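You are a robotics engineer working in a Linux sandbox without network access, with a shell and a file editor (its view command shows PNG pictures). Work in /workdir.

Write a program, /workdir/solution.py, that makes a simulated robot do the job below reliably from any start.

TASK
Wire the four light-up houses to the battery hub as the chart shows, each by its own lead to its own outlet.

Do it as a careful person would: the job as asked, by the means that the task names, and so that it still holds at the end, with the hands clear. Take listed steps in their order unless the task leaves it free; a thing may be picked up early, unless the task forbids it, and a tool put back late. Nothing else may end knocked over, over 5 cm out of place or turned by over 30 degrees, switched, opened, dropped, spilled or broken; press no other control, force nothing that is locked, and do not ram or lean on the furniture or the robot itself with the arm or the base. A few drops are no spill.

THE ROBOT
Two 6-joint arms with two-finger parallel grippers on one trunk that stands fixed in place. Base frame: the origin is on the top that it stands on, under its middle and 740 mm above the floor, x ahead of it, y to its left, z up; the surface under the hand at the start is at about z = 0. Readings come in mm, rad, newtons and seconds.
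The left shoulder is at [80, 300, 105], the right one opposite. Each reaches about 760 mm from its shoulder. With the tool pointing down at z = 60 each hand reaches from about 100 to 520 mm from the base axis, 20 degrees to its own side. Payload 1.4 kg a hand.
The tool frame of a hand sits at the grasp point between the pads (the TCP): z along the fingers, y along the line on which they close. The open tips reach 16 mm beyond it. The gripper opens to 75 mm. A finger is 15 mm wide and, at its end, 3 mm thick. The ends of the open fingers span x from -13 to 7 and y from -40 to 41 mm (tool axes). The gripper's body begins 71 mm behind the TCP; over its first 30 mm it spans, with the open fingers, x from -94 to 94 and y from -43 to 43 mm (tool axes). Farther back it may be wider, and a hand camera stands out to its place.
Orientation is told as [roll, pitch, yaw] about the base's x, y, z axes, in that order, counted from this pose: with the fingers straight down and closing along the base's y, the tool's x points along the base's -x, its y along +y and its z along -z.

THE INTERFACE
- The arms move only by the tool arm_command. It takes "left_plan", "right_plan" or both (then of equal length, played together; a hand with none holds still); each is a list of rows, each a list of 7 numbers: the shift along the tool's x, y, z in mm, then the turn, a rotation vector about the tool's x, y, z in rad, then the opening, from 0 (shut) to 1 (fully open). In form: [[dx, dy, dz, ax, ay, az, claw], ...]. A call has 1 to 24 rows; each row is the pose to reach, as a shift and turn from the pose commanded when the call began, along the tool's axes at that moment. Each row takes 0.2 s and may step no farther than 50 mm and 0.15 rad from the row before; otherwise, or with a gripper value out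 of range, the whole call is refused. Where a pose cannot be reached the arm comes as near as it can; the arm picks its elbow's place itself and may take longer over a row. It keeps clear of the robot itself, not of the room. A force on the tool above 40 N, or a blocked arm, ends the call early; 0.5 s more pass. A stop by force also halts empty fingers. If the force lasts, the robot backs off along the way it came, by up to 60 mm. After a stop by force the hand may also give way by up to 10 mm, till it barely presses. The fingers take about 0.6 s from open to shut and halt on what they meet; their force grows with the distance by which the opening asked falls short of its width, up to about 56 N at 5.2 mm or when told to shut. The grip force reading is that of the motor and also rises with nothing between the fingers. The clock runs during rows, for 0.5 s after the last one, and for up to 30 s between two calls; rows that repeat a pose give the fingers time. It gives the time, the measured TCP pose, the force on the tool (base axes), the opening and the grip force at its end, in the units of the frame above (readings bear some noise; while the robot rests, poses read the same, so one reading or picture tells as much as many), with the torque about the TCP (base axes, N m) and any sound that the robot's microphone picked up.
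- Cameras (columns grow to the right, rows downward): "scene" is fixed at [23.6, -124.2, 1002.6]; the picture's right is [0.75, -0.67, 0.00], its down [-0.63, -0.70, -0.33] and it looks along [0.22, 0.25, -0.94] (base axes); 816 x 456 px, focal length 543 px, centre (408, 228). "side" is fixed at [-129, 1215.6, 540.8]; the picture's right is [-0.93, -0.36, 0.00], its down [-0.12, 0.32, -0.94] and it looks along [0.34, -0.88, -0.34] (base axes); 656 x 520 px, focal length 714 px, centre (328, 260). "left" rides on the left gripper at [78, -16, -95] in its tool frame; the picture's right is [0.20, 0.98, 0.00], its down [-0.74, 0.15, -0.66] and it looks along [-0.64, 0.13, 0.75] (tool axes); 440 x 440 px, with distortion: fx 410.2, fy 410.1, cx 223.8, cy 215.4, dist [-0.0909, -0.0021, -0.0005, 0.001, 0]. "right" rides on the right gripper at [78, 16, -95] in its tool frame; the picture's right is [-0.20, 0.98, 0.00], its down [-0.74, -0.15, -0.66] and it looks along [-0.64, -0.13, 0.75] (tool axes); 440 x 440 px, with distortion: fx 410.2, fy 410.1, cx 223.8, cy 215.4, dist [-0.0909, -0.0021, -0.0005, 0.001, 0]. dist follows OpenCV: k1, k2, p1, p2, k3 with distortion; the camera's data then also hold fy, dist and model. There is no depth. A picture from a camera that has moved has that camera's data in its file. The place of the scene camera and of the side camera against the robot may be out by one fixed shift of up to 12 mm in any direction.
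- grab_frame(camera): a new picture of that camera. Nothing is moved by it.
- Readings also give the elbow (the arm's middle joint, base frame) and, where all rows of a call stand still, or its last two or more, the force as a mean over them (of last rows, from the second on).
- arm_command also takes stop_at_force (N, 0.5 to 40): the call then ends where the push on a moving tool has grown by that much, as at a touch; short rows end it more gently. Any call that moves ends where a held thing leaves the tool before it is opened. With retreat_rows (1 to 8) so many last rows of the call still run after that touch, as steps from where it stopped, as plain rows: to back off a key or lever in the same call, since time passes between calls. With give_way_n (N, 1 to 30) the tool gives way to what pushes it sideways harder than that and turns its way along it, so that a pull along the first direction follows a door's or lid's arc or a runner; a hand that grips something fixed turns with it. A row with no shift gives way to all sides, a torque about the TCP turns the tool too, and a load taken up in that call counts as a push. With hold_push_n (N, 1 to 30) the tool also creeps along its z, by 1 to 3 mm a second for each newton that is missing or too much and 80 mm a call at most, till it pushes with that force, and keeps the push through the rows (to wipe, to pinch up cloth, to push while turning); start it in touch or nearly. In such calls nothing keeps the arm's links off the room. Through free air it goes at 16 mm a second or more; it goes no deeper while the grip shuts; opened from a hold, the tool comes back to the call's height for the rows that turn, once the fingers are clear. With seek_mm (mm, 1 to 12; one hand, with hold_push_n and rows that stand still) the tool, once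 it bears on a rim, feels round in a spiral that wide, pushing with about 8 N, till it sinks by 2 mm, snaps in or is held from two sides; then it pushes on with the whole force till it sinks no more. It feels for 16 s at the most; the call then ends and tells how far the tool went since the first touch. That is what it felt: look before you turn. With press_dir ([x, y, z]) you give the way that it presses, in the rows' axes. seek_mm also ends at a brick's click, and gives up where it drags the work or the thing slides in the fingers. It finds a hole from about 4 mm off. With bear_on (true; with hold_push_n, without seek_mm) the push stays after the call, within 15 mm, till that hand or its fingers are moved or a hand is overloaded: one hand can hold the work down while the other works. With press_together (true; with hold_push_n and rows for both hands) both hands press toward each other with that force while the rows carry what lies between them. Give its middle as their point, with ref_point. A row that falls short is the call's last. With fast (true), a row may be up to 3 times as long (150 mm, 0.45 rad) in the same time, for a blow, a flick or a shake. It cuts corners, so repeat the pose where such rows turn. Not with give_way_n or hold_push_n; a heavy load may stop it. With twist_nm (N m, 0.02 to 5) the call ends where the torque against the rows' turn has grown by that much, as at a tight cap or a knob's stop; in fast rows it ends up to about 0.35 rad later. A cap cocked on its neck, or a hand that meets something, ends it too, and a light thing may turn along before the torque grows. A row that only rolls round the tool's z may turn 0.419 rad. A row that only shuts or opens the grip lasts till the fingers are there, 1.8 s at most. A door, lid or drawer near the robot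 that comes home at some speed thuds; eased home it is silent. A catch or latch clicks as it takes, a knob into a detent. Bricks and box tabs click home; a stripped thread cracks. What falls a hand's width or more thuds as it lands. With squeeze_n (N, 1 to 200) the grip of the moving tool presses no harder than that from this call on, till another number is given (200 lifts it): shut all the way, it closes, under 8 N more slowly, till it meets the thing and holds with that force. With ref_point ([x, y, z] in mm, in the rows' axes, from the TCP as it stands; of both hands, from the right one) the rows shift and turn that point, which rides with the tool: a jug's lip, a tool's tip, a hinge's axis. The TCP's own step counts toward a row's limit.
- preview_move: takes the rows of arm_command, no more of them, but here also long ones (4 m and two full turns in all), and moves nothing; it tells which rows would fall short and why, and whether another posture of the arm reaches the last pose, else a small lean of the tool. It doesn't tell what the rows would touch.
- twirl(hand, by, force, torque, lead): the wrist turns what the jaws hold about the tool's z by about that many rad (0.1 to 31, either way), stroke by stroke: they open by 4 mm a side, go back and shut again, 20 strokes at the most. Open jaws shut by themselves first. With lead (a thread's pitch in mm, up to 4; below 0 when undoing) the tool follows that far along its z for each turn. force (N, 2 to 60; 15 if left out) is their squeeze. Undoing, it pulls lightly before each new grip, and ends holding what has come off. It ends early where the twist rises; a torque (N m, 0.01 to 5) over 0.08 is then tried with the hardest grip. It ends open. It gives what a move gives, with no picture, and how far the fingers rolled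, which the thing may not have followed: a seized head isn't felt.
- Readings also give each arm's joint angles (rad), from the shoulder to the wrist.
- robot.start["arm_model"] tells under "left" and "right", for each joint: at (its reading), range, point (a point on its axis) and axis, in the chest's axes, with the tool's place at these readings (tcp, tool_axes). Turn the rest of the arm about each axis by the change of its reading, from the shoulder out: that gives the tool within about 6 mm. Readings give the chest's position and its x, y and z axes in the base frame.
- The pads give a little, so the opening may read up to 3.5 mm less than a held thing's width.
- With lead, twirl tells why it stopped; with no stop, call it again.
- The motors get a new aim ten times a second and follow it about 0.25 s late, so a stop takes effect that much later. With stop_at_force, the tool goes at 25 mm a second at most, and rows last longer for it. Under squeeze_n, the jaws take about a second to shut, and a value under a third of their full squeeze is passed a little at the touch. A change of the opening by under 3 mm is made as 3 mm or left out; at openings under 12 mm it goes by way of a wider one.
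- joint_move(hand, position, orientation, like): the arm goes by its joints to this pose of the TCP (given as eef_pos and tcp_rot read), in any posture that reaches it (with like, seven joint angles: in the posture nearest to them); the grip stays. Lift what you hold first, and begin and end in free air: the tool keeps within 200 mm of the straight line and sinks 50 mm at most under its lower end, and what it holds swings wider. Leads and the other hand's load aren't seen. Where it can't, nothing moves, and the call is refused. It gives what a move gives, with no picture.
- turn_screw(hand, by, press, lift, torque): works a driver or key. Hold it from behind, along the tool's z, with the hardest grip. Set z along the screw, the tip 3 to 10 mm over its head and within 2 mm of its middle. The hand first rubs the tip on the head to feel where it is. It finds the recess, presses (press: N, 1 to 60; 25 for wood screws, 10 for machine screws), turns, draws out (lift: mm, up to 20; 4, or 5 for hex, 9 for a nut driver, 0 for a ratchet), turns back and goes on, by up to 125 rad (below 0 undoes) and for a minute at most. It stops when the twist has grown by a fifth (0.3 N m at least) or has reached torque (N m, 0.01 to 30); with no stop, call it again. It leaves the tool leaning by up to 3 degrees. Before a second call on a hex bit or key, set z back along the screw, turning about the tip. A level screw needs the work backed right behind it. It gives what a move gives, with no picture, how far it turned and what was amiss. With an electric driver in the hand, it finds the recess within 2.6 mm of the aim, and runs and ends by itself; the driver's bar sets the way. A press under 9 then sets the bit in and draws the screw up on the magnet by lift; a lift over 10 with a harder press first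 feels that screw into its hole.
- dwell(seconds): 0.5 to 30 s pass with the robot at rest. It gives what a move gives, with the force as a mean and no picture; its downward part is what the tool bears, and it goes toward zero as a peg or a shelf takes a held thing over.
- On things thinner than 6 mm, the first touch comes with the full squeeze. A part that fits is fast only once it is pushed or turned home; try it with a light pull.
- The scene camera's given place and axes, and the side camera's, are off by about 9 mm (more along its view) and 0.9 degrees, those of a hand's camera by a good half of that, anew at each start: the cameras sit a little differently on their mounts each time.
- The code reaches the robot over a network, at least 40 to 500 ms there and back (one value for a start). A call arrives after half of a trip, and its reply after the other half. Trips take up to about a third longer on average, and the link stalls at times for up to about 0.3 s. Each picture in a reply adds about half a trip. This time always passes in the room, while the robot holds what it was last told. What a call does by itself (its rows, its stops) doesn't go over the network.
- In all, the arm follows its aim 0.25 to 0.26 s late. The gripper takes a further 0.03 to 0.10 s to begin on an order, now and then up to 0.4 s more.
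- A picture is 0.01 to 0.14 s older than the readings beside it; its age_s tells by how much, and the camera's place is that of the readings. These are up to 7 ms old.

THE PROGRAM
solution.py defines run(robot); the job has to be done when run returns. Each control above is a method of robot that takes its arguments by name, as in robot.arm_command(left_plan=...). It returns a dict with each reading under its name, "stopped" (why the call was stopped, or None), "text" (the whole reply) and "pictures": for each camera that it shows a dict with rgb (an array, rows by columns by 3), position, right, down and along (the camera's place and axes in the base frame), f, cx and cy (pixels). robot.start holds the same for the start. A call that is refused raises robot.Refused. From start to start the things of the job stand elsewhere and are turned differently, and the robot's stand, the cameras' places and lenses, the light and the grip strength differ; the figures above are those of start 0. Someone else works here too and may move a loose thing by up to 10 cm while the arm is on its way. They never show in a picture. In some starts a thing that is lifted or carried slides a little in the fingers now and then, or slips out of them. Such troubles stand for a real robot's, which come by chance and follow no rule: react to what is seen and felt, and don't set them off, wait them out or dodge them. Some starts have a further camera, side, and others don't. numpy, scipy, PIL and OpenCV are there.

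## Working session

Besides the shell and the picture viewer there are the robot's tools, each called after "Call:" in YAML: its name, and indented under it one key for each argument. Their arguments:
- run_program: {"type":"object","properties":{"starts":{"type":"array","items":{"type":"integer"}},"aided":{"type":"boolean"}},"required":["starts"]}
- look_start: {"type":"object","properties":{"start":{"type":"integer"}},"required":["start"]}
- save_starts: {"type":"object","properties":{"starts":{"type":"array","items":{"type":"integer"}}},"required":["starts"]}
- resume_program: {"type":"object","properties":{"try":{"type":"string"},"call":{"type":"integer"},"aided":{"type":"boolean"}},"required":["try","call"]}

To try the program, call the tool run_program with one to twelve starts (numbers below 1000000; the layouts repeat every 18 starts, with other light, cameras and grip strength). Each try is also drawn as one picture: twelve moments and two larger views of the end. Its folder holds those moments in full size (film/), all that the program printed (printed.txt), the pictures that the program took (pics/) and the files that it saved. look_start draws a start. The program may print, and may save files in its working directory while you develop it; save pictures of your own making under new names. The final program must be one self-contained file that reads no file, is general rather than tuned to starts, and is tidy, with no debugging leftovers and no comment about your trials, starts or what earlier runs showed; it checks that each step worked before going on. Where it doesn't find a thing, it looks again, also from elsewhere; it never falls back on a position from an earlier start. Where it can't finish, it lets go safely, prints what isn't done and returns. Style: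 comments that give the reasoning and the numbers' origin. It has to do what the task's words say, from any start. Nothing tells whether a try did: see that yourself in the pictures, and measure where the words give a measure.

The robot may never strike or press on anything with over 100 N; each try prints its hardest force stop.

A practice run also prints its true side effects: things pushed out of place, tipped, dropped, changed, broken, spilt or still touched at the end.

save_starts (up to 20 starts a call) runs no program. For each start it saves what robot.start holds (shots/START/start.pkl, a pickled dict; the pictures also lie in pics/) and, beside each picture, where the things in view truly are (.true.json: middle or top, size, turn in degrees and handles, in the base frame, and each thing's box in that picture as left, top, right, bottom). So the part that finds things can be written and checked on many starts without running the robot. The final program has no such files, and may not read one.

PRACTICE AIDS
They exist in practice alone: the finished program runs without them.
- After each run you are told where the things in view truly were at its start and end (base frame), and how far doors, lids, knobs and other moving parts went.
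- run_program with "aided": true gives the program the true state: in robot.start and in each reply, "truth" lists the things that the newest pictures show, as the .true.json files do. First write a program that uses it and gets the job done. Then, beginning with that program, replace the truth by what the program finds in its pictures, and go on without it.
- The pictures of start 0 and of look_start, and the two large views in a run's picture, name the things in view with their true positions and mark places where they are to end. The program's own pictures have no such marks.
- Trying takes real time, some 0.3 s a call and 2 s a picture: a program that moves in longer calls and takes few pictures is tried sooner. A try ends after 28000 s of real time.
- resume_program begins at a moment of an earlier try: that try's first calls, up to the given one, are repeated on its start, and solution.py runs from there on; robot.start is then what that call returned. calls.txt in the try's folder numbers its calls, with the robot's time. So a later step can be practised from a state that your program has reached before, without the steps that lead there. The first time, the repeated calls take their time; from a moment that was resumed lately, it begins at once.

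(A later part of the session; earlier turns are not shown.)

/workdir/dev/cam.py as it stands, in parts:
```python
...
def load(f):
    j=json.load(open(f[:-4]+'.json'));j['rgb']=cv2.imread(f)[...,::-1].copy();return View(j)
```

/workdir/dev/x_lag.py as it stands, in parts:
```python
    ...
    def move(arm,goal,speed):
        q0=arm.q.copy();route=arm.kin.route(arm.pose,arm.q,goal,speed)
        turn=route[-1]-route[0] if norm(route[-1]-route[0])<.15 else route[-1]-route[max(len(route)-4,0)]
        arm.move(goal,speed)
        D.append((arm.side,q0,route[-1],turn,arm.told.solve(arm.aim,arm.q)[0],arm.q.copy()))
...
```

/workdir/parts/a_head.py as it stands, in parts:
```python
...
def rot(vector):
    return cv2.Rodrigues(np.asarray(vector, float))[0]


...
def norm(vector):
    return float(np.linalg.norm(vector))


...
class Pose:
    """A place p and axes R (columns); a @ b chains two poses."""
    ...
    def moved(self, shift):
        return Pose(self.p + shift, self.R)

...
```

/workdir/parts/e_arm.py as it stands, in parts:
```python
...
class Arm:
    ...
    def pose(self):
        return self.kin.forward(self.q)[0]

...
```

```bash
cd /workdir && sed -n 270,520p parts/h_job.py; cat dev/x_lag.py dev/x_debug.py dev/brief.sh dev/build.py dev/ed.py
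```

```text
            self.last_seen = pose @ Pose(grip.tug)
            return self.let_go(arm, 14)
        self.take_hold(arm, grip, pose)
        # Drawn back first, it comes out from under a cord or a seated plug.
        back = arm.pose.moved(Z * 3 - 35 * pose.R[:, 0])
        covered = any(s.filled and norm((s.seat.p - pose.p)[:2]) < 55 for s in self.room.sockets)
        if ((cords > landing).any() or covered) and within_reach(back):
            arm.move(back, 80)
        arm.move(arm.pose.moved(Z * 50), 120)
        self.check_carried(arm)

    def check_carried(self, arm):
        view = arm.look()
        self.check_hold(arm, view, True)
        # If laying it down afresh has not helped, the cord may yet slide off on the way.
        if self.colour == self.lead and self.tries < 5 and caught_cord(view, self.colour, view.tool @ self.held):
            raise Trouble(f"another cord hangs on the {self.colour} plug")

    def let_go(self, arm, opening=31):
        """Takes the strain off, opens just wide enough to clear a neighbour, and rises."""
        arm.move(arm.pose, learn=False)
        self.held = None
        arm.fingers(opening)
        ahead = arm.pose.R[:, 2] * [1, 1, 0]
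        arm.move(arm.pose.moved(Z * 48 - 35 * ahead), 100)

    def lay_down(self, arm):
        place = self.resting_place(arm, self.held, self.last_seen)
        if place is None:
            raise Trouble(f"there is no place to lay the {self.colour} plug")
        log("  lay at", place.p, round(np.degrees(place.heading)))
        goal = place @ self.held.inv()
        # Coming in pin first leaves the cord trailing straight behind.
        self.hands.travel(arm, goal.moved(Z * 40 - 25 * place.R[:, 0]))
        arm.move(goal.moved(Z * 0.5), 70, learn=False)
        self.let_go(arm)
        self.room.plugs.append(Plug(self.colour, place))
        self.room.note(arm.look())

    def plug_in(self, arm, socket):
        """Lines the pin up by sight, feels it in lightly and pushes it home."""
        def goal(gap, offset=0):
            return fixture @ socket.home @ Pose(-X * (gap + PIN_LENGTH) + offset) @ self.held.inv()

        fixture, aside = socket.fixture.pose, np.zeros(3)
        approach = goal(90, Z * 25)
        self.hands.travel(arm, approach)
        if norm(arm.pose.p - approach.p) > 25:      # friction leaves it 10 mm off
            raise Trouble(f"a cord holds the {socket.colour} plug back")
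        self.check_carried(arm)
        for attempt in range(6):
            if self.hands.clearance(arm, 14, socket)(socket.seat @ self.held.inv()) < -3:
                raise Trouble(f"the {socket.colour} plug sits askew in the fingers")
            for step, (gap, up) in enumerate([(40, 12)] * (attempt == 0) + [(18, 0)] + [(5, 0)] * 6):
                arm.move(goal(gap, Z * up + aside), 150 if gap > 20 else 50)
                fixture, tip = self.pin_tip(arm, socket, fixture)
                astray = norm((tip - aside)[1:])
                if gap == 5 and (astray < 0.5 + 0.1 * step or astray > 15):
                    break
            if astray > 5:
                break
            since, seat = arm.q, fixture @ socket.home @ Pose(aside)
            self.press(arm, seat, since, [(-3, 0), (-2, 0), (-1, 0), (-1, 0), (0, 0), (1, 1), (2, 1.5), (3, 2), (3, 2),
                                          (3, 2), (4, 3), (5, 4), (6.5, 5.5), (8, 7), (8, 7), (8, 7)])
            tip = self.pin_tip(arm, socket, fixture)[1]
            if tip[0] > PIN_ENTERED and norm(tip[1:]) < 4.5:
                return self.push_home(arm, socket, fixture, since)
            log("NOTE missed", tip.round(1))
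            # The socket takes the pin from 2.4 mm off. Aim against the miss; where none shows, try round about.
            miss = tip[1:] if norm(tip[1:]) > 1.5 else 4 * np.array([np.sin(2.4 * attempt), np.cos(2.4 * attempt)])
            aside = np.r_[0, np.clip(0.5 * aside[1:] - 0.45 * miss, -2.5, 2.5)]
        arm.move(goal(40), 80)
        raise Trouble(f"the {socket.colour} plug did not find {socket.name}")

    def pin_tip(self, arm, socket, fixture):
        """The fixture's pose, and the place of the held plug's tip from the socket's mouth."""
        view = arm.look()
        self.check_hold(arm, view)
        plug = view.tool @ self.held
        fixture = self.sight(view.hiding([plug.at(part) for part in (PLUG_BODY, PLUG_PIN, PLUG_BOOT)], 3),
                             socket.fixture, fixture).pose
        tip = ((fixture @ socket.home).inv() @ plug).at(X * PIN_TIP) - X * PLUG_FRONT
        log("   tip", tip.round(1), np.degrees(rotvec(((fixture @ socket.home).inv() @ plug).R)).round(1))
        return fixture, tip

    def press(self, arm, seat, since, rows):
        """Each row: how deep to aim the pin, and with what force along it."""
        aims = [arm.bent(seat @ Pose(X * (depth - PIN_LENGTH)) @ self.held.inv(), seat.R[:, 0] * force,
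                         seat.at(X * PLUG_FRONT), since) for depth, force in rows]
        try:
            arm.play(aims)
        except Trouble:
            pass        # the arm takes a hard push for a block and eases off; the picture tells how far it got

    def push_home(self, arm, socket, fixture, since):
        """With the pin in the socket's mouth: short pushes, each harder, until it is home."""
        socket.filled = True
        try:
            for peak in (30, 36, 42):
                self.press(arm, fixture @ socket.home, since,
                           [(PIN_LENGTH, share * peak) for share in (0.3, 0.5, 0.75, 0.95, 1, 0.8, 0.5, 0.25, 0.1, 0.1)])
                log("   pushed", peak)
                if self.pin_tip(arm, socket, fixture)[1][0] > PIN_HOME:
                    break
        finally:
            self.let_go(arm)
        view = arm.look()
        self.hands.calibration.learn(view, socket.fixture, self.inspect(view, socket, fixture)[1])
        socket.checked = False
        if socket.depth < PIN_HOME:
            raise Trouble(f"the {socket.colour} plug is not home in {socket.name}")
        self.tries = 0

    def push_again(self, socket):
        """Takes hold of a plug that sticks in its socket but is not home."""
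        def locate(view, pose):
            return self.inspect(view, socket, pose @ socket.home.inv())[0]

        self.colour = socket.colour
        arm = min(self.hands.arms, key=lambda a: norm(socket.seat.p - a.kin.base))
        self.hands.travel(arm, PLAIN_GRIP.over(socket.seat), PLAIN_GRIP.opening, socket)
        pose = locate(arm.look(), socket.seat)
        if socket.filled and socket.depth < PIN_HOME:
            pose = self.close_on(arm, PLAIN_GRIP, pose, locate, socket)
            self.last_seen = pose
            self.take_hold(arm, PLAIN_GRIP, pose)
            fixture = self.pin_tip(arm, socket, pose @ socket.home.inv())[0]
            self.push_home(arm, socket, fixture, arm.kin.solve(arm.pose.moved(-X * 5), arm.q)[0])

    # ---- the whole job

    def free_hand(self):
        """After a setback: lays down what is still held, and gets the fingers off the table."""
        arm = self.hands.busy
        if self.held is not None and 11.5 < arm.width < 15.5 and arm.pose.p[2] > 35:
            try:
                return self.lay_down(arm)
            except Trouble:
                if arm.width > 11.5:
                    arm.move(arm.pose.moved(-X * max(0, 70 - self.room.before_row(arm.pose.p))), 80)
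                    arm.move(arm.pose.moved(Z * (PLUG_HALF + 3 - (arm.pose @ self.held).p[2])), 60, learn=False)
        if self.held is not None:
            self.last_seen = arm.pose @ self.held
        if self.held is not None or (arm and arm.pose.p[2] < 50):
            self.let_go(arm)

    def move_one_plug(self):
        """One lead is finished before the next is begun, and the others' plugs are
        first moved from where its cord will lie: so the leads don't tangle."""
        room = self.room
        colours = [c for c in COLOURS if room.open_sockets(c)]
        if self.lead not in colours or self.tries > 8:
            for colour in colours:
                hunt(self.hands, room, colour)
            order = sorted(room.lead_order(colours), key=lambda c: c == self.lead)
            self.order = [c for c in COLOURS if c not in colours] + order
            self.lead, self.last_seen, self.tries, self.clearings = order[0], None, 0, dict.fromkeys(COLOURS, 0)
        if self.last_seen:
            hunt(self.hands, room, self.colour, self.last_seen.p * [1, 1, 0], 0.7 * np.sin(2 * self.tries))
        self.last_seen = choice = None
        # The last lead to be wired is moved first, so that it lies lowest.
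        for self.colour in self.order[:self.order.index(self.lead):-1]:
            in_way = [p for p in room.loose(self.colour) if room.exposure([self.lead], [p.pose.p])[0] > 0.5]
            if in_way and self.clearings[self.colour] < 4:
                choice = self.choose(in_way)
                self.clearings[self.colour] += 1 if choice else 2
                if choice:
                    break
        else:
            self.colour = self.lead
            hunt(self.hands, room, self.lead, None, 0.7 * np.sin(2 * self.tries))
            self.tries += 1
            choice = self.choose(room.loose(self.lead))
        if choice is None:
            room.plugs = [p for p in room.plugs if p.colour != self.lead]
            raise Trouble(f"no hand can get at a {self.lead} plug")
        plug, arm, grip, socket = choice
        self.pick(arm, plug, grip)
        if socket:
            self.plug_in(arm, socket)
        elif self.held is not None:
            self.lay_down(arm)

    def check_fixture(self, fixture, turn):
        sockets = [s for s in self.room.sockets if s.fixture is fixture]
        view = self.hands.look_at(np.mean([s.seat.p for s in sockets], axis=0), 220, (0.15, 0.3, 0.45),
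                                  fixture.pose.heading, turn, 0.3)
        if view is None:
            raise Trouble("there is no place to look at a socket from")
        for socket in sockets:
            self.inspect(view, socket, fixture.pose)

    def wire(self):
        sockets, setbacks, most = self.room.sockets, 0, 0
        for _ in range(100):
            try:
                self.free_hand()
                shallow = [s for s in sockets if s.filled and s.depth < PIN_HOME]
                if shallow and setbacks % 4 < 3:
                    self.push_again(shallow[0])
                elif not all(s.filled for s in sockets):
                    self.move_one_plug()
                elif not all(s.checked for s in sockets):
                    self.check_fixture(min((s.fixture for s in sockets if not s.checked), key=lambda f: f.pose.p[1]),
                                       0.3 * np.sin(2 * setbacks))
                elif shallow:
                    self.push_again(shallow[0])
                else:
                    return
            except Trouble as trouble:
                print("setback:", trouble)
                log("SETBACK", trouble)
                setbacks += 1
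            home = sum(s.depth >= PIN_HOME for s in sockets)
            if home > most:
                setbacks, most = 0, home
            if setbacks > 16:
                return

    def finish(self):
        for _ in range(3):
            try:
                self.free_hand()
                if self.hands.busy:
                    self.hands.park(self.hands.busy)
            except Trouble as trouble:
                print("setback:", trouble)
        undone = [f"{s.colour} lead to {s.name}" for s in self.room.sockets if s.depth < PIN_HOME]
        if undone or not self.room.sockets:
            print("not done:", ", ".join(undone) or "no lead is wired")
        else:
            print("all eight plugs are home")


def run(robot):
    job = Job(robot)
    try:
        job.survey()
        job.wire()
    except Trouble as trouble:
        print("gave up:", trouble)
    job.finish()
import pickle
def log(*a,when=True): pass
def run(robot):
    rng=np.random.default_rng(1);room=Room();hands=Hands(robot,room);D=[];P=[]
    def move(arm,goal,speed):
        q0=arm.q.copy();route=arm.kin.route(arm.pose,arm.q,goal,speed)
        turn=route[-1]-route[0] if norm(route[-1]-route[0])<.15 else route[-1]-route[max(len(route)-4,0)]
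        arm.move(goal,speed)
        D.append((arm.side,q0,route[-1],turn,arm.told.solve(arm.aim,arm.q)[0],arm.q.copy()))
    for arm in hands.arms: arm.move(arm.pose.moved([-60,0,50]))
    for arm in hands.arms:
        s=np.sign(arm.kin.base[1]);n=0
        move(arm,hand_pose(arm.kin.base+[230,0,150],0,.3),200)
        while n<14:
            g=hand_pose([rng.uniform(230,345),s*rng.uniform(-40,330),rng.uniform(60,130)],0,0);h=arm.kin.bearing(g.p)+rng.uniform(-1.2,1.2)
            g=hand_pose(g.p,np.clip(h,-1.5,1.5),rng.choice([.3,.5]))
            if arm.kin.solve(g)[1]<.15: continue
            try:
                move(arm,g,200);n+=1
                for k in range(4): move(arm,g.moved(rng.normal(0,1,3)*[8,8,5]*(k<2)),60)
            except Trouble as t: print(t);n+=1
        move(arm,hand_pose(arm.kin.base+[230,80*s,190],.3*s,.35),200)
    arm=hands.arms[0]
    print(robot.preview_move(left_plan=[[0,0,-10,0,0,0,1]]))
    g=arm.aim.inv()@hand_pose([110,-100,137],-1.2,.15)
    r=robot.preview_move(left_plan=[[*g.p,*rotvec(g.R),1]]);print(r)
    pickle.dump(D,open('lag.pkl','wb'))
import pickle,time
np.set_printoptions(suppress=True,precision=2,linewidth=250)
LOG=open('log.txt','w');CLOCK=[0.0];NV=[0];VF=open('views.pkl','wb')
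def log(*a,when=True):
    if when:
        s=' '.join(str(x) for x in a).replace('array','').replace('np.float64','').replace('np.int64','')
        for _ in range(4): s=s.replace('  ]',']').replace('[ ','[').replace(',  ',', ').replace('., ',',').replace('.]',']').replace('([','[').replace('])',']')
        LOG.write(f"{CLOCK[0]:5.0f} v{NV[0]-1:<3} {s}\n");LOG.flush()
def show(p): return f"{p.p.round(1)} {np.degrees(rotvec(p.R)).round(1)}"
_look,_take=Arm.look,Arm.take
def look(self):
    v=_look(self);NV[0]+=1
    pickle.dump((f"{NV[0]-1} {self.side[0]} t{CLOCK[0]:.0f}",v.rgb.clip(0,255).astype(np.uint8),v.pose.p,v.pose.R,v.tool.p,v.tool.R,v.f,v.c,v.dist,float(self.width)),VF);VF.flush()
    return v
def take(self,r):
    CLOCK[0]=r['clock'];_take(self,r)
Arm.look,Arm.take=look,take
#!/bin/bash
# brief.sh run [from-time [to-time]]
awk -v a=${2:-0} -v b=${3:-99999} '$1>=a && $1<=b' runs/$1/log.txt | grep -e CHOOSE -e SETBACK -e inspect -e 'lay at' -e 'pushed [^3]' -e 'pushed 3[^0]' -e NOTE | sed 's/turned False //; s/lean 0 //; s/open 34 //; s/shift 0.0 //; s/tilt 0.5 //; s/  */ /g' | cut -c1-130 | uniq -f2
import glob,sys,re
s=''.join(open(f).read() for f in sorted(glob.glob('/workdir/parts/*.py')))
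if len(sys.argv)==1: s=''.join(l for l in s.splitlines(True) if not re.match(r'\s*log\(',l) and '# DEBUG' not in l)
for f in sys.argv[1:]: s+='\n\n'+open(f).read()
open('/workdir/solution.py','w').write(s.rstrip()+'\n')
compile(s,'solution.py','exec')
def ed(name,*pairs):
    import glob
    p=glob.glob(f'/workdir/parts/{name}*.py')[0];s=open(p).read()
    for a,b in zip(pairs[::2],pairs[1::2]):
        if isinstance(a,tuple):
            assert s.count(a[0])==1,(name,s.count(a[0]),a[0]);i=s.index(a[0]);j=s.index(a[1],i+1) if a[1] else len(s);s=s[:i]+b+s[j:]
        else:
            assert s.count(a)==1,(name,s.count(a),a);s=s.replace(a,b)
    open(p,'w').write(s)
```

```bash
cd /workdir && python3 - <<'E'
s=open('dev/x_lag.py').read()
s=s.replace("arm.move(arm.pose.moved([-60,0,50]))","arm.move(Pose(arm.pose.p+[-30,0,20],rot(-Y*.25)@arm.pose.R))")
s=s.replace("    arm=hands.arms[0]\n","    pickle.dump(D,open('lag.pkl','wb'))\n    arm=hands.arms[0]\n")
open('dev/x_lag.py','w').write(s)
E
python3 dev/build.py dev/x_lag.py && echo built
```

```text
built
```

Call:
run_program:
  starts: [20,3,21,25]

```text
start 20: the program ran to its end; ended at 236 s after 148 calls; force stops 0; side effects: none; picture: runs/019_start20/film.png
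truly, at the start (base frame, mm): yellow lead middle [158.0, -63.0, 2.0]; yellow plug middle [178.0, 84.0, 8.0], turned -109.0 degrees; yellow plug middle [215.0, 56.0, 8.0], turned -88.0 degrees; white lead middle [370.0, 280.0, 3.0]; white plug middle [306.0, 155.0, 8.0], turned -119.0 degrees; white plug middle [352.0, 148.0, 8.0], turned -108.0 degrees; red lead middle [298.0, -97.0, 2.0]; red plug middle [326.0, 48.0, 8.0], turned -104.0 degrees; red plug middle [363.0, 18.0, 8.0], turned -120.0 degrees; blue lead middle [372.0, 378.0, 2.0]; blue plug middle [340.0, 234.0, 8.0], turned -99.0 degrees; blue plug middle [385.0, 247.0, 8.0], turned -102.0 degrees; tall turned pedestal middle [405.0, -305.0, 36.0], turned 0.0 degrees; short turned pedestal middle [330.0, -315.0, 26.0], turned 0.0 degrees; lamp post middle [490.0, -298.0, 41.0], turned 0.0 degrees; gold deer middle [410.0, -392.0, 28.0], turned -95.0 degrees
truly, at the end (base frame, mm): yellow lead middle [158.0, -63.0, 2.0]; yellow plug middle [178.0, 84.0, 8.0], turned -109.0 degrees; yellow plug middle [215.0, 56.0, 8.0], turned -88.0 degrees; white lead middle [370.0, 280.0, 3.0]; white plug middle [306.0, 155.0, 8.0], turned -119.0 degrees; white plug middle [352.0, 148.0, 8.0], turned -108.0 degrees; red lead middle [298.0, -97.0, 2.0]; red plug middle [326.0, 48.0, 8.0], turned -104.0 degrees; red plug middle [363.0, 18.0, 8.0], turned -120.0 degrees; blue lead middle [372.0, 378.0, 2.0]; blue plug middle [340.0, 234.0, 8.0], turned -99.0 degrees; blue plug middle [385.0, 247.0, 8.0], turned -102.0 degrees; short turned pedestal middle [330.0, -392.0, 26.0], turned 0.0 degrees; snow roof middle [252.0, -345.0, 24.0], turned -87.0 degrees; gingham village house middle [322.0, -482.0, 53.0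], turned -94.0 degrees; checked village house middle [250.0, -482.0, 53.0], turned -91.0 degrees
{'stopped': None, 'text': 'every row is in reach', 'every row is in reach': '', 'pictures': {}}
{'stopped': None, 'text': 'every row is in reach', 'every row is in reach': '', 'pictures': {}}

start 3: the program ran to its end; ended at 263 s after 148 calls; force stops 0; side effects: none; picture: runs/019_start3/film.png
truly, at the start (base frame, mm): yellow lead middle [180.0, -104.0, 2.0]; yellow plug middle [237.0, 32.0, 8.0], turned -125.0 degrees; yellow plug middle [267.0, -5.0, 8.0], turned -103.0 degrees; white lead middle [312.0, 206.0, 3.0]; white plug middle [315.0, 62.0, 8.0], turned -82.0 degrees; white plug middle [356.0, 84.0, 8.0], turned -73.0 degrees; red lead middle [361.0, -146.0, 2.0]; red plug middle [322.0, -3.0, 8.0], turned -77.0 degrees; red plug middle [367.0, -14.0, 8.0], turned -93.0 degrees; blue lead middle [283.0, 344.0, 2.0]; blue plug middle [244.0, 201.0, 8.0], turned -100.0 degrees; blue plug middle [290.0, 212.0, 8.0], turned -116.0 degrees; tall turned pedestal middle [405.0, -355.0, 36.0], turned 0.0 degrees; lamp post middle [490.0, -348.0, 41.0], turned 0.0 degrees; short turned pedestal middle [330.0, -365.0, 26.0], turned 0.0 degrees; gold deer middle [410.0, -442.0, 28.0], turned -95.0 degrees
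truly, at the end (base frame, mm): yellow lead middle [180.0, -104.0, 2.0]; yellow plug middle [237.0, 32.0, 8.0], turned -125.0 degrees; yellow plug middle [267.0, -5.0, 8.0], turned -103.0 degrees; white lead middle [312.0, 206.0, 3.0]; white plug middle [315.0, 62.0, 8.0], turned -82.0 degrees; white plug middle [356.0, 84.0, 8.0], turned -73.0 degrees; red lead middle [361.0, -146.0, 2.0]; red plug middle [322.0, -3.0, 8.0], turned -77.0 degrees; red plug middle [367.0, -14.0, 8.0], turned -93.0 degrees; blue lead middle [283.0, 344.0, 2.0]; blue plug middle [244.0, 201.0, 8.0], turned -100.0 degrees; blue plug middle [290.0, 212.0, 8.0], turned -116.0 degrees; short turned pedestal middle [330.0, -365.0, 26.0], turned 0.0 degrees; snow roof middle [252.0, -395.0, 24.0], turned -87.0 degrees; short turned pedestal middle [330.0, -442.0, 26.0], turned 0.0 degrees; tall turned pedestal middle [405.0, -355.0, 36.0], turned 0.0 degrees
{'stopped': None, 'text': 'every row is in reach', 'every row is in reach': '', 'pictures': {}}
{'stopped': None, 'text': 'every row is in reach', 'every row is in reach': '', 'pictures': {}}

start 21: the program ran to its end; ended at 277 s after 148 calls; force stops 0; side effects: none; picture: runs/019_start21/film.png
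truly, at the start (base frame, mm): yellow lead middle [180.0, -104.0, 2.0]; yellow plug middle [237.0, 32.0, 8.0], turned -125.0 degrees; yellow plug middle [267.0, -5.0, 8.0], turned -103.0 degrees; white lead middle [312.0, 206.0, 3.0]; white plug middle [315.0, 62.0, 8.0], turned -82.0 degrees; white plug middle [356.0, 84.0, 8.0], turned -73.0 degrees; red lead middle [361.0, -146.0, 2.0]; red plug middle [322.0, -3.0, 8.0], turned -77.0 degrees; red plug middle [367.0, -14.0, 8.0], turned -93.0 degrees; blue lead middle [283.0, 344.0, 2.0]; blue plug middle [244.0, 201.0, 8.0], turned -100.0 degrees; blue plug middle [290.0, 212.0, 8.0], turned -116.0 degrees; tall turned pedestal middle [405.0, -355.0, 36.0], turned 0.0 degrees; lamp post middle [490.0, -348.0, 41.0], turned 0.0 degrees; short turned pedestal middle [330.0, -365.0, 26.0], turned 0.0 degrees; gold deer middle [410.0, -442.0, 28.0], turned -95.0 degrees
truly, at the end (base frame, mm): yellow lead middle [180.0, -104.0, 2.0]; yellow plug middle [237.0, 32.0, 8.0], turned -125.0 degrees; yellow plug middle [267.0, -5.0, 8.0], turned -103.0 degrees; white lead middle [312.0, 206.0, 3.0]; white plug middle [315.0, 62.0, 8.0], turned -82.0 degrees; white plug middle [356.0, 84.0, 8.0], turned -73.0 degrees; red lead middle [361.0, -146.0, 2.0]; red plug middle [322.0, -3.0, 8.0], turned -77.0 degrees; red plug middle [367.0, -14.0, 8.0], turned -93.0 degrees; blue lead middle [283.0, 344.0, 2.0]; blue plug middle [244.0, 201.0, 8.0], turned -100.0 degrees; blue plug middle [290.0, 212.0, 8.0], turned -116.0 degrees; short turned pedestal middle [330.0, -365.0, 26.0], turned 0.0 degrees; snow roof middle [252.0, -395.0, 24.0], turned -87.0 degrees; short turned pedestal middle [330.0, -442.0, 26.0],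 turned 0.0 degrees; tall turned pedestal middle [405.0, -355.0, 36.0], turned 0.0 degrees
{'stopped': None, 'text': 'every row is in reach', 'every row is in reach': '', 'pictures': {}}
{'stopped': None, 'text': 'every row is in reach', 'every row is in reach': '', 'pictures': {}}

start 25: the program ran to its end; ended at 244 s after 148 calls; force stops 0; side effects: none; picture: runs/019_start25/film.png
truly, at the start (base frame, mm): yellow lead middle [233.0, -113.0, 2.0]; yellow plug middle [209.0, 33.0, 8.0], turned -93.0 degrees; yellow plug middle [253.0, 17.0, 8.0], turned -71.0 degrees; white lead middle [353.0, 255.0, 2.0]; white plug middle [353.0, 108.0, 8.0], turned -95.0 degrees; white plug middle [394.0, 130.0, 8.0], turned -79.0 degrees; red lead middle [371.0, -164.0, 2.0]; red plug middle [351.0, -18.0, 8.0], turned -85.0 degrees; red plug middle [395.0, -34.0, 8.0], turned -101.0 degrees; blue lead middle [262.0, 298.0, 2.0]; blue plug middle [247.0, 151.0, 8.0], turned -91.0 degrees; blue plug middle [290.0, 169.0, 8.0], turned -94.0 degrees; tall turned pedestal middle [405.0, -355.0, 36.0], turned 0.0 degrees; lamp post middle [490.0, -348.0, 41.0], turned 0.0 degrees; short turned pedestal middle [330.0, -365.0, 26.0], turned 0.0 degrees; gold deer middle [410.0, -442.0, 28.0], turned -95.0 degrees
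truly, at the end (base frame, mm): yellow lead middle [233.0, -113.0, 2.0]; yellow plug middle [209.0, 33.0, 8.0], turned -93.0 degrees; yellow plug middle [253.0, 17.0, 8.0], turned -71.0 degrees; white lead middle [353.0, 255.0, 2.0]; white plug middle [353.0, 108.0, 8.0], turned -95.0 degrees; white plug middle [394.0, 130.0, 8.0], turned -79.0 degrees; red lead middle [371.0, -164.0, 2.0]; red plug middle [351.0, -18.0, 8.0], turned -85.0 degrees; red plug middle [395.0, -34.0, 8.0], turned -101.0 degrees; blue lead middle [262.0, 298.0, 2.0]; blue plug middle [247.0, 151.0, 8.0], turned -91.0 degrees; blue plug middle [290.0, 169.0, 8.0], turned -94.0 degrees; snow roof middle [252.0, -395.0, 24.0], turned -87.0 degrees; short turned pedestal middle [330.0, -365.0, 26.0], turned 0.0 degrees; short turned pedestal middle [330.0, -442.0, 26.0], turned 0.0 degrees; tall turned pedestal middle [405.0, -355.0, 36.0], turned 0.0 degrees
{'stopped': None, 'text': 'every row is in reach', 'every row is in reach': '', 'pictures': {}}
{'stopped': None, 'text': 'every row is in reach', 'every row is in reach': '', 'pictures': {}}
```

```bash
cd /workdir && ls runs/019_start20 && cat > dev/t_lag.py <<'E'
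import pickle,numpy as np
np.set_printoptions(suppress=True,precision=1,linewidth=200)
for s in (20,3,21,25):
    D=pickle.load(open(f'runs/019_start{s}/lag.pkl','rb'))
    for side in ('left','right'):
        d=[x for x in D if x[0]==side]
        lag=np.array([x[4]-x[5] for x in d])*1000;turn=np.array([x[3] for x in d])*1000;miss=np.array([x[5]-x[2] for x in d])*1000
        big=np.array([np.linalg.norm(x[2]-x[1])>.15 for x in d])
        print(s,side,len(d))
        for name,sel in (('big',big),('small',~big)):
            o=[]
            for j in range(6):
                n=lag[sel&(turn[:,j]<-3),j];p=lag[sel&(turn[:,j]>3),j]
                o.append(f"{n.mean():5.0f}±{n.std():<3.0f}/{p.mean():4.0f}±{p.std():<3.0f}")
            print('  ',name.ljust(5),' | '.join(o),' miss rms',np.sqrt((miss[sel]**2).mean(0)))
E
python3 dev/t_lag.py
```

```text
calls.txt
film
film.png
lag.pkl
pics
printed.txt
solution.py
20 left 72
   big      -7±2  /   6±2   |   -14±5  /  12±6   |   -21±4  /  17±4   |   -15±3  /  17±3   |   -14±2  /  16±3   |   -14±3  /  16±7    miss rms [3.3 9.2 4.9 4.  3.9 5.6]
   small    -7±3  /   5±4   |   -18±7  /  11±5   |   -19±4  /  16±3   |   -17±3  /  16±3   |   -16±3  /  16±4   |   -15±3  /  14±4    miss rms [3.1 5.2 3.5 3.8 3.4 4. ]
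20 right 72
   big      -6±2  /   9±3   |   -16±6  /  13±6   |   -21±4  /  16±3   |   -15±4  /  13±4   |   -15±4  /  18±4   |   -15±5  /  16±3    miss rms [3.1 7.3 4.7 5.6 5.7 4.8]
   small    -6±2  /   9±2   |   -16±3  /  15±5   |   -23±4  /  16±3   |   -15±3  /  14±4   |   -13±3  /  18±3   |   -13±3  /  16±3    miss rms [2.6 3.5 4.  3.8 2.9 3.4]
3 left 72
   big      -6±2  /   8±3   |   -14±4  /  11±5   |   -18±4  /  19±3   |   -16±2  /  12±2   |   -15±3  /  19±3   |   -15±3  /  17±3    miss rms [3.3 7.4 4.1 3.4 4.5 4.1]
   small    -6±2  /   8±3   |   -18±5  /  11±5   |   -21±3  /  19±2   |   -15±3  /  12±3   |   -14±3  /  19±3   |   -14±3  /  17±4    miss rms [3.  4.7 3.2 3.4 2.8 3.9]
3 right 72
   big      -7±2  /   7±2   |   -17±5  /  18±4   |   -22±3  /  16±2   |   -18±3  /  14±3   |   -16±2  /  15±3   |   -13±2  /  15±2    miss rms [2.6 6.5 3.8 4.2 4.5 2.9]
   small    -8±1  /   8±2   |   -17±4  /  15±5   |   -20±3  /  14±3   |   -17±3  /  13±3   |   -14±3  /  13±4   |   -13±3  /  14±2    miss rms [2.3 3.4 3.5 3.5 3.3 3.1]
21 left 72
   big      -6±2  /   7±3   |   -13±3  /  13±5   |   -21±3  /  18±2   |   -15±3  /  11±3   |   -13±4  /  21±4   |   -14±3  /  16±3    miss rms [2.9 8.3 3.4 4.4 5.  3.9]
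   small    -7±2  /   8±3   |   -19±7  /  11±5   |   -20±4  /  20±3   |   -16±3  /  11±3   |   -14±3  /  19±4   |   -13±3  /  15±4    miss rms [3.3 5.1 3.8 3.4 2.8 3.8]
21 right 72
   big      -8±2  /   7±2   |   -16±5  /  16±4   |   -21±3  /  16±3   |   -17±3  /  13±3   |   -15±2  /  15±4   |   -13±3  /  14±4    miss rms [2.8 5.2 4.5 4.3 4.4 3.3]
   small    -9±2  /   7±2   |   -17±5  /  16±4   |   -23±3  /  13±3   |   -16±3  /  17±3   |   -15±3  /  13±3   |   -12±2  /  13±3    miss rms [2.9 4.2 4.1 3.4 3.2 3. ]
25 left 72
   big      -7±4  /   6±2   |   -17±4  /  15±6   |   -26±3  /  18±3   |   -14±4  /  17±4   |   -15±3  /  15±3   |   -17±4  /  17±3    miss rms [4.3 7.3 5.1 4.1 4.2 5.2]
   small    -7±3  /   6±4   |   -21±6  /  13±5   |   -23±4  /  17±4   |   -17±3  /  17±3   |   -17±3  /  14±3   |   -17±2  /  14±4    miss rms [3.  5.  4.  3.4 2.6 3.4]
25 right 72
   big      -7±2  /   7±2   |   -19±7  /  15±6   |   -24±4  /  16±4   |   -14±3  /  18±4   |   -15±3  /  14±3   |   -14±1  /  13±3    miss rms [3.  7.2 6.  5.1 3.3 3. ]
   small    -8±3  /   6±2   |   -21±5  /  14±5   |   -20±5  /  17±4   |   -17±3  /  16±4   |   -15±3  /  14±4   |   -14±3  /  12±2    miss rms [2.9 3.6 4.7 3.7 3.4 2.6]
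```

```bash
cd /workdir && grep -e travel -e SETBACK -e CHOOSE runs/017_start20/log.txt | cut -c1-150 | head -120; head -5 runs/017_start20/calls.txt | cut -c1-300
```

```text
    6 v-1    travel right 1 legs to [290. -380.  190] miss [-3.1 -0.6  1.8]
    8 v-1    travel left 1 legs to [365. 285. 126] miss [-0.  -0.8 -0.1]
   11 v0     travel left 1 legs to [365. 385. 126] miss [-0.9 -0.1  0.8]
   14 v1     travel left 1 legs to [365. 485. 126] miss [-0.4  1.8  1. ]
   17 v2     travel left 1 legs to [365. 585. 126] miss [1.  0.5 0.7]
   20 v3     travel left 1 legs to [340. 685. 102] miss [-3.7 -4.6 -6.3]
   25 v4     travel left 1 legs to [365. 185. 126] miss [-0.3  1.  -1.6]
   28 v5     travel left 1 legs to [365.  85. 126] miss [-0.4  0.3 -0.1]
   31 v6     travel left 1 legs to [352. -15. 115] miss [0.5 -1.7  2.2]
   34 v7     travel left 1 legs to [340. -115.  102] miss [-1.5  0.   1.6]
   37 v8     travel left 1 legs to [377.  36. 126] miss [-1.1  1.2 -2.8]
   41 v9     travel left 1 legs to [386.  88. 126] miss [2.7 -2.6  0.2]
   46 v10    travel left 1 legs to [290. 380. 190] miss [-0.1 -0.6  6. ]
   50 v10    travel right 1 legs to [360.  56. 120] miss [-0.1 -0.5  2.7]
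   54 v11    travel right 1 legs to [375.  -9. 120] miss [-0.2  0.7 -5.5]
   68 v12    travel right 1 legs to [331.  -8. 291] miss [-2.  -1.1  3.8]
   72 v13    travel right 1 legs to [270.  69. 140] miss [0.2  0.3 -1.7]
   76 v14    travel right 1 legs to [212.   9. 140] miss [1.4  0.  -1.2]
   76 v15  CHOOSE red [370.  15.   6] 67 right tilt 0.5 turned False lean 0 open 34 shift 0.0 None 3.4
   81 v15    travel right 2 legs to [362.  -5.  63] miss [1.5 1.2 1.3]
   99 v23    travel right 3 legs to [158. -34.  59] miss [-1.  -0.3  1.8]
  106 v24  CHOOSE red [337.  47.   6] 70 right tilt 0.5 turned False lean 0 open 34 shift 0.0 None 3.6
  113 v24    travel right 3 legs to [329.  26.  62] miss [0.8 -1.   1. ]
  128 v29    travel right 3 legs to [135. -117.   59] miss [-1.1 -0.1 -0.1]
  141 v30    travel right 2 legs to [324.  11. 140] miss [0.4 0.9 1.7]
  145 v31    travel right 1 legs to [154. -72. 140] miss [0.7 -1.7 -2.3]
  145 v32  CHOOSE yellow [225.  55.   7] 73 right tilt 0.5 turned False lean 0 open 34 shift 0.0 None 4.4
  150 v32    travel right 2 legs to [218.  34.  63] miss [-1.3 -0.4 -0. ]
  163 v37    travel right 3 legs to [177. 109.  61] miss [-0.5 -0.3  1.6]
  176 v38    travel right 2 legs to [290. -380.  190] miss [0.7  0.1 -2. ]
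  179 v38    travel left 1 legs to [330. 257. 135] miss [1.6  1.3 -4.7]
  179 v39  CHOOSE blue [351. 233.   7] -94 left tilt 0.5 turned False lean 0 open 34 shift 0.0 outlet 2 1.2
  185 v39    travel left 1 legs to [353. 255.  64] miss [1.4  0.4 -0.9]
  203 v45    travel left 3 legs to [311.  68.  71] miss [1.   0.6 -0.9]
  223 v55  CHOOSE blue [399. 244.   6] -95 left tilt 0.5 turned False lean 0.15 open 26 shift 0.0 None 4.2
  231 v55    travel left 2 legs to [399. 267.  62] miss [4.1 -1.2 -2.3]
  231 v56  SETBACK the blue plug is no longer where it was
  231 v56  CHOOSE blue [363. 212.   5] -22 left tilt 0.5 turned False lean 0 open 34 shift 0.0 None 3.5
  240 v56    travel left 3 legs to [340. 219.  59] miss [1.4 -2.9 -3.8]
  256 v62    travel left 3 legs to [310.   9.  62] miss [5.4 -3.6  5.6]
  262 v63  CHOOSE white [350.  35.  17] -158 left tilt 0.1 turned False lean 0 open 34 shift 0.0 None 4.0
  271 v63    travel left 1 legs to [363.  40.  75] miss [2.2 1.5 1.8]
  271 v64  SETBACK the white plug is no longer where it was
  276 v64    travel left 1 legs to [344.  66. 135] miss [-0.5  2.2 -1.9]
  276 v65  CHOOSE white [352.  37.  13] -170 left tilt 0.1 turned True lean 0 open 34 shift 0.0 None 4.3
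  283 v65    travel left 1 legs to [337.  34.  67] miss [2.5 -3.2  4.9]
  302 v73    travel left 3 legs to [265. 183.  57] miss [-1.6 -3.4 -3.3]
  318 v74    travel left 2 legs to [344.  66. 135] miss [4.2 3.6 5.2]
  322 v75    travel left 1 legs to [240. 203. 135] miss [-2.1  0.1 -0.7]
  322 v76  CHOOSE blue [349.  -3.   7] -37 right tilt 0.5 turned False lean 0 open 34 shift 0.0 its house 1.5
  327 v76    travel left 1 legs to [290. 380. 190] miss [-10.1   1.7  -9.1]
  333 v76    travel right 2 legs to [331.  10.  63] miss [4.7  0.3 -4.2]
  347 v82    travel right 3 legs to [311. -162.   68] miss [0.2 -1.2 -1.3]
  364 v90  CHOOSE white [416. 165.   8] -26 left tilt 0.5 turned False lean 0 open 34 shift 0.0 its house 0.6
  368 v90    travel right 1 legs to [290. -380.  190] miss [-1.3  4.8 -0.5]
  372 v90    travel left 2 legs to [397. 175.  65] miss [-6.1 -5.  -5.1]
  395 v99    travel left 3 legs to [311. 352.  71] miss [-8.4 -2.6 -6.2]
  403 v103 SETBACK the white plug did not find its house
  408 v103   travel left 3 legs to [325. 231.  60] miss [-6.3 -3.5 -7.3]
  415 v104 CHOOSE white [341. 219.   8] -17 left tilt 0.5 turned False lean 0 open 34 shift 0.0 its house 0.9
  418 v104   travel left 1 legs to [320. 226.  64] miss [-7.3 -6.3 -5.9]
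  438 v114   travel left 3 legs to [309. 352.  69] miss [-1.6 -2.3 -8.1]
  454 v123 SETBACK the white plug did not find its house
  459 v123   travel left 3 legs to [322. 272.  59] miss [-6.1 -0.6 -6.3]
  465 v124 CHOOSE white [341. 259.   8] -16 left tilt 0.5 turned False lean 0 open 26 shift 0.0 its house 1.5
  468 v124   travel left 1 legs to [320. 265.  65] miss [-5.2 -2.3 -2.6]
  489 v135   travel left 3 legs to [306. 352.  66] miss [-6.6 -2.9 -8.8]
  498 v139 SETBACK the white plug did not find its house
  504 v139   travel left 1 legs to [330. 335. 135] miss [-9.  -0.1 -8.2]
  504 v140 CHOOSE white [360. 338.   8] 24 left tilt 0.5 turned False lean 0 open 26 shift 0.0 its house 1.7
  508 v140   travel left 1 legs to [340. 329.  64] miss [-9.3 -4.2 -6. ]
  527 v151   travel left 1 legs to [302. 352.  67] miss [-8.7 -1.5 -4. ]
  545 v160 SETBACK the white plug did not find its house
  553 v160   travel left 1 legs to [345. 313. 135] miss [-9.8 -0.8 -8.8]
  553 v161 CHOOSE white [264. 180.  18] -95 left tilt 0.5 turned False lean 0 open 34 shift 0.0 its house 2.5
  563 v161   travel left 2 legs to [267. 202.  73] miss [-3.4 -3.6 -4.7]
  563 v162 SETBACK the white plug is no longer where it was
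  566 v162   travel left 1 legs to [236. 199. 135] miss [-4.9 -3.9 -0.6]
  570 v163   travel left 1 legs to [330. 322. 135] miss [-8.9  3.1 -9.5]
  572 v164   travel left 1 legs to [229. 338. 135] miss [-8.9 -4.8 -2.8]
  578 v165   travel left 1 legs to [156. -30. 135] miss [3.1 -8.2  1.7]
  580 v166   travel left 1 legs to [153.  70. 135] miss [-0.  -6.2  1.8]
  583 v167   travel left 1 legs to [144. 206. 135] miss [-4.5 -7.  -0.6]
  588 v168   travel left 1 legs to [290. 380. 190] miss [-16.8  -0.6 -14. ]
  594 v168   travel right 1 legs to [162. 210. 125] miss [4.5 -1.3  2.1]
  600 v169   travel right 1 legs to [290. -380.  190] miss [1.3  3.3 -2.7]
  602 v169   travel left 1 legs to [332. 468. 135] miss [-17.1  -8.6 -14. ]
  607 v170   travel left 1 legs to [372.  40. 129] miss [-1.9 -0.6 -2.3]
  613 v171 SETBACK the left arm was held up: row 18 (row 18: the arm would meet the robot's body; short by 27.0 mm and 0.14 rad)
  616 v171   travel left 1 legs to [236. 199. 135] miss [-4.   1.9 -2.3]
  619 v172   travel left 1 legs to [330. 322. 135] miss [-2.9 -1.3 -6. ]
  622 v173   travel left 1 legs to [229. 321. 135] miss [-8.   0.1 -0.5]
  626 v174   travel left 1 legs to [157. -50. 135] miss [-3.3 -4.5 10.1]
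  629 v175   travel left 1 legs to [154.  50. 135] miss [-3.4 -5.9  5.7]
  632 v176   travel left 1 legs to [142. 225. 135] miss [-4.4 -2.1  0.3]
  637 v177   travel left 1 legs to [332. 468. 135] miss [-9.6   0.9 -14. ]
  640 v178   travel left 1 legs to [137. 400. 135] miss [-7.   2.2 -2.4]
  644 v179   travel left 1 legs to [354. 176. 135] miss [-3.5 -0.6 -1. ]
  650 v180   travel left 1 legs to [167. -214.  120] miss [-3.7 -6.1 15.2]
  654 v181   travel left 1 legs to [361.  24. 135] miss [-9.2 -6.  -4.9]
  660 v182   travel left 1 legs to [290. 380. 190] miss [-7.5  1.2 -3.4]
  662 v182   travel right 1 legs to [268. -234.  140] miss [-0.8  0.4 -2.5]
  669 v183 SETBACK the right arm was held up: row 4 (row 4: the arm would meet the other arm; short by 5.0 mm and 0.0 rad)
  671 v183   travel right 1 legs to [228. 139. 134] miss [-1.6 -5.9 13.5]
  677 v184   travel right 1 legs to [290. -380.  190] miss [-12.   -5.1  -1.6]
  679 v184   travel left 1 legs to [329. 358. 135] miss [-4.4  2.  -8.3]
  681 v185   travel left 1 legs to [270. 357. 135] miss [-3.2 -1.1 -4.3]
  686 v186   travel left 1 legs to [186. 127. 135] miss [-3.8 -3.8  3.2]
  686 v187 CHOOSE white [356. 335.   8] 28 left tilt 0.5 turned False lean 0 open 26 shift 0.0 its house 1.2
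  693 v187   travel left 2 legs to [337. 324.  65] miss [-1.8 -2.4 -3.4]
  711 v197   travel left 1 legs to [308. 352.  68] miss [-1.5  3.7  0.9]
  711 v198 SETBACK the white plug sits askew in the fingers
  713 v198   travel left 1 legs to [300. 361.  60] miss [-3.6  0.8 -7.9]
  719 v199 CHOOSE white [324. 359.   9] 32 left tilt 0.5 turned False lean 0 open 26 shift 0.0 its house 2.1
  723 v199   travel left 1 legs to [305. 347.  65] miss [1.9 -0.7  2.6]
  742 v210   travel left 1 legs to [315. 352.  71] miss [-0.9  0.6 -0.6]
  765 v222 CHOOSE white [355.  74.   9] 167 left tilt 0.5 turned True lean 0 open 34 shift 0.0 None 3.8
  770 v222   travel left 2 legs to [334.  79.  66] miss [11.4 -2.2  8.1]
  780 v228 SETBACK another cord hangs on the white plug
  788 v228   travel left 3 legs to [244.  81.  62] miss [1.2 1.  0.3]
1 2.3 s arm_command
2 4.3 s arm_command
3 6.5 s arm_command
4 8.0 s arm_command
5 8.1 s grab_frame
```

```bash
cd /workdir && cat > dev/t_lag2.py <<'E'
import pickle,numpy as np,itertools
np.set_printoptions(suppress=True,precision=1,linewidth=200)
S=[]
for s in (20,3,21,25):
    D=pickle.load(open(f'runs/019_start{s}/lag.pkl','rb'))
    for side in ('left','right'):
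        d=[x for x in D if x[0]==side]
        S.append((np.array([x[4]-x[5] for x in d])*1000,np.array([x[3] for x in d])*1000,np.array([np.linalg.norm(x[2]-x[1])>.15 for x in d]),np.array([x[5] for x in d])))
L,T,B,Q=(np.concatenate([s[k] for s in S]) for k in range(4))
LAG=np.array([[L[T[:,j]<-3,j].mean() for j in range(6)],[L[T[:,j]>3,j].mean() for j in range(6)]]);print(LAG)
for j in range(6):
    print(j,[ (lo,round(float((L[:,j]*np.sign(T[:,j]))[(abs(T[:,j])>=lo)&(abs(T[:,j])<hi)].mean()),1),int(((abs(T[:,j])>=lo)&(abs(T[:,j])<hi)).sum())) for lo,hi in ((.8,2),(2,4),(4,8),(8,16),(16,40),(40,100),(100,999))])
for j in (1,2):
  for sg in (-1,1):
    m=T[:,j]*sg>3;A=np.c_[np.ones(m.sum()),Q[m][:,1]-Q[:,1].mean(),Q[m][:,2]-Q[:,2].mean(),B[m]]
    c=np.linalg.lstsq(A,L[m,j],rcond=None)[0];print(j,sg,c,L[m,j].std().round(1),(L[m,j]-A@c).std().round(1))
for g,h in ((.3,.3),(0,0),(.1,.05),(.2,.05),(.3,.05),(.5,.05),(.3,0),(.3,.15),(.5,0)):
    E=[]
    for lag,turn,big,_ in S:
        off=np.zeros(6);w=np.zeros(6)
        for l,t in zip(lag,turn):
            way=np.where(abs(t)>.8,np.sign(t),0);p=LAG.mean(0)+off+way*((LAG[1]-LAG[0])/2+w)
            e=(l-p)*abs(way);E.append(np.where(abs(t)>.8,e,np.nan));off+=g*e;w+=h*e*way
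    E=np.array(E);print(g,h,np.sqrt(np.nanmean(E[B]**2,0)),np.sqrt(np.nanmean(E[~B]**2,0)))
E
python3 dev/t_lag2.py; grep -n -i -e block -e stop runs/017_start20/calls.txt | head
```

```text
[[ -7.1 -17.7 -21.4 -16.  -14.7 -14.2]
 [  7.1  13.7  16.6  14.4  15.9  14.6]]
0 [(0.8, 5.0, 49), (2, 5.8, 50), (4, 6.6, 71), (8, 7.5, 65), (16, 7.4, 114), (40, 7.0, 125), (100, 7.2, 70)]
1 [(0.8, 14.7, 49), (2, 16.3, 50), (4, 15.6, 66), (8, 15.5, 80), (16, 15.3, 147), (40, 15.5, 106), (100, 16.8, 65)]
2 [(0.8, 17.9, 27), (2, 16.5, 44), (4, 17.8, 55), (8, 18.0, 78), (16, 18.8, 169), (40, 19.6, 115), (100, 20.4, 57)]
3 [(0.8, 12.4, 45), (2, 14.4, 54), (4, 14.5, 78), (8, 14.4, 84), (16, 15.1, 182), (40, 16.3, 82), (100, 17.0, 22)]
4 [(0.8, 13.0, 82), (2, 13.3, 91), (4, 14.9, 108), (8, 15.9, 87), (16, 14.7, 63), (40, 15.7, 80), (100, 18.4, 24)]
5 [(0.8, 12.2, 38), (2, 13.8, 50), (4, 14.2, 65), (8, 13.7, 78), (16, 14.3, 116), (40, 14.0, 105), (100, 15.7, 88)]
1 -1 [-18.5 -22.3  -3.   -0.6] 5.8 3.2
1 1 [13.1 16.4 -0.2  0.2] 5.4 3.3
2 -1 [-21.   -2.9  -0.7  -0.8] 4.2 4.1
2 1 [16.4 -1.9  0.1  0.5] 3.6 3.6
0.3 0.3 [3.1 7.1 4.5 4.4 4.4 4.2] [3.  4.4 3.9 3.6 3.2 3.5]
0 0 [2.5 5.7 3.9 3.8 3.7 3.7] [2.9 5.5 3.9 3.6 3.8 3.3]
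0.1 0.05 [2.7 6.1 3.8 3.7 3.8 3.7] [2.8 4.9 3.6 3.3 3.4 3.1]
0.2 0.05 [2.8 6.3 3.9 3.9 3.9 3.9] [2.7 5.  3.7 3.4 3.3 3.2]
0.3 0.05 [3.  6.5 4.  4.1 4.1 4. ] [2.7 5.  3.7 3.5 3.2 3.2]
0.5 0.05 [3.1 6.9 4.3 4.3 4.3 4.1] [2.8 5.2 3.8 3.6 3.3 3.4]
0.3 0 [2.8 6.6 4.1 4.  4.  4. ] [2.8 5.4 3.7 3.7 3.5 3.3]
0.3 0.15 [3.  6.7 4.2 4.2 4.2 4.1] [2.8 4.7 3.8 3.5 3.2 3.3]
0.5 0 [3.  7.  4.3 4.2 4.2 4.1] [3.  5.6 3.9 3.9 3.6 3.6]
```

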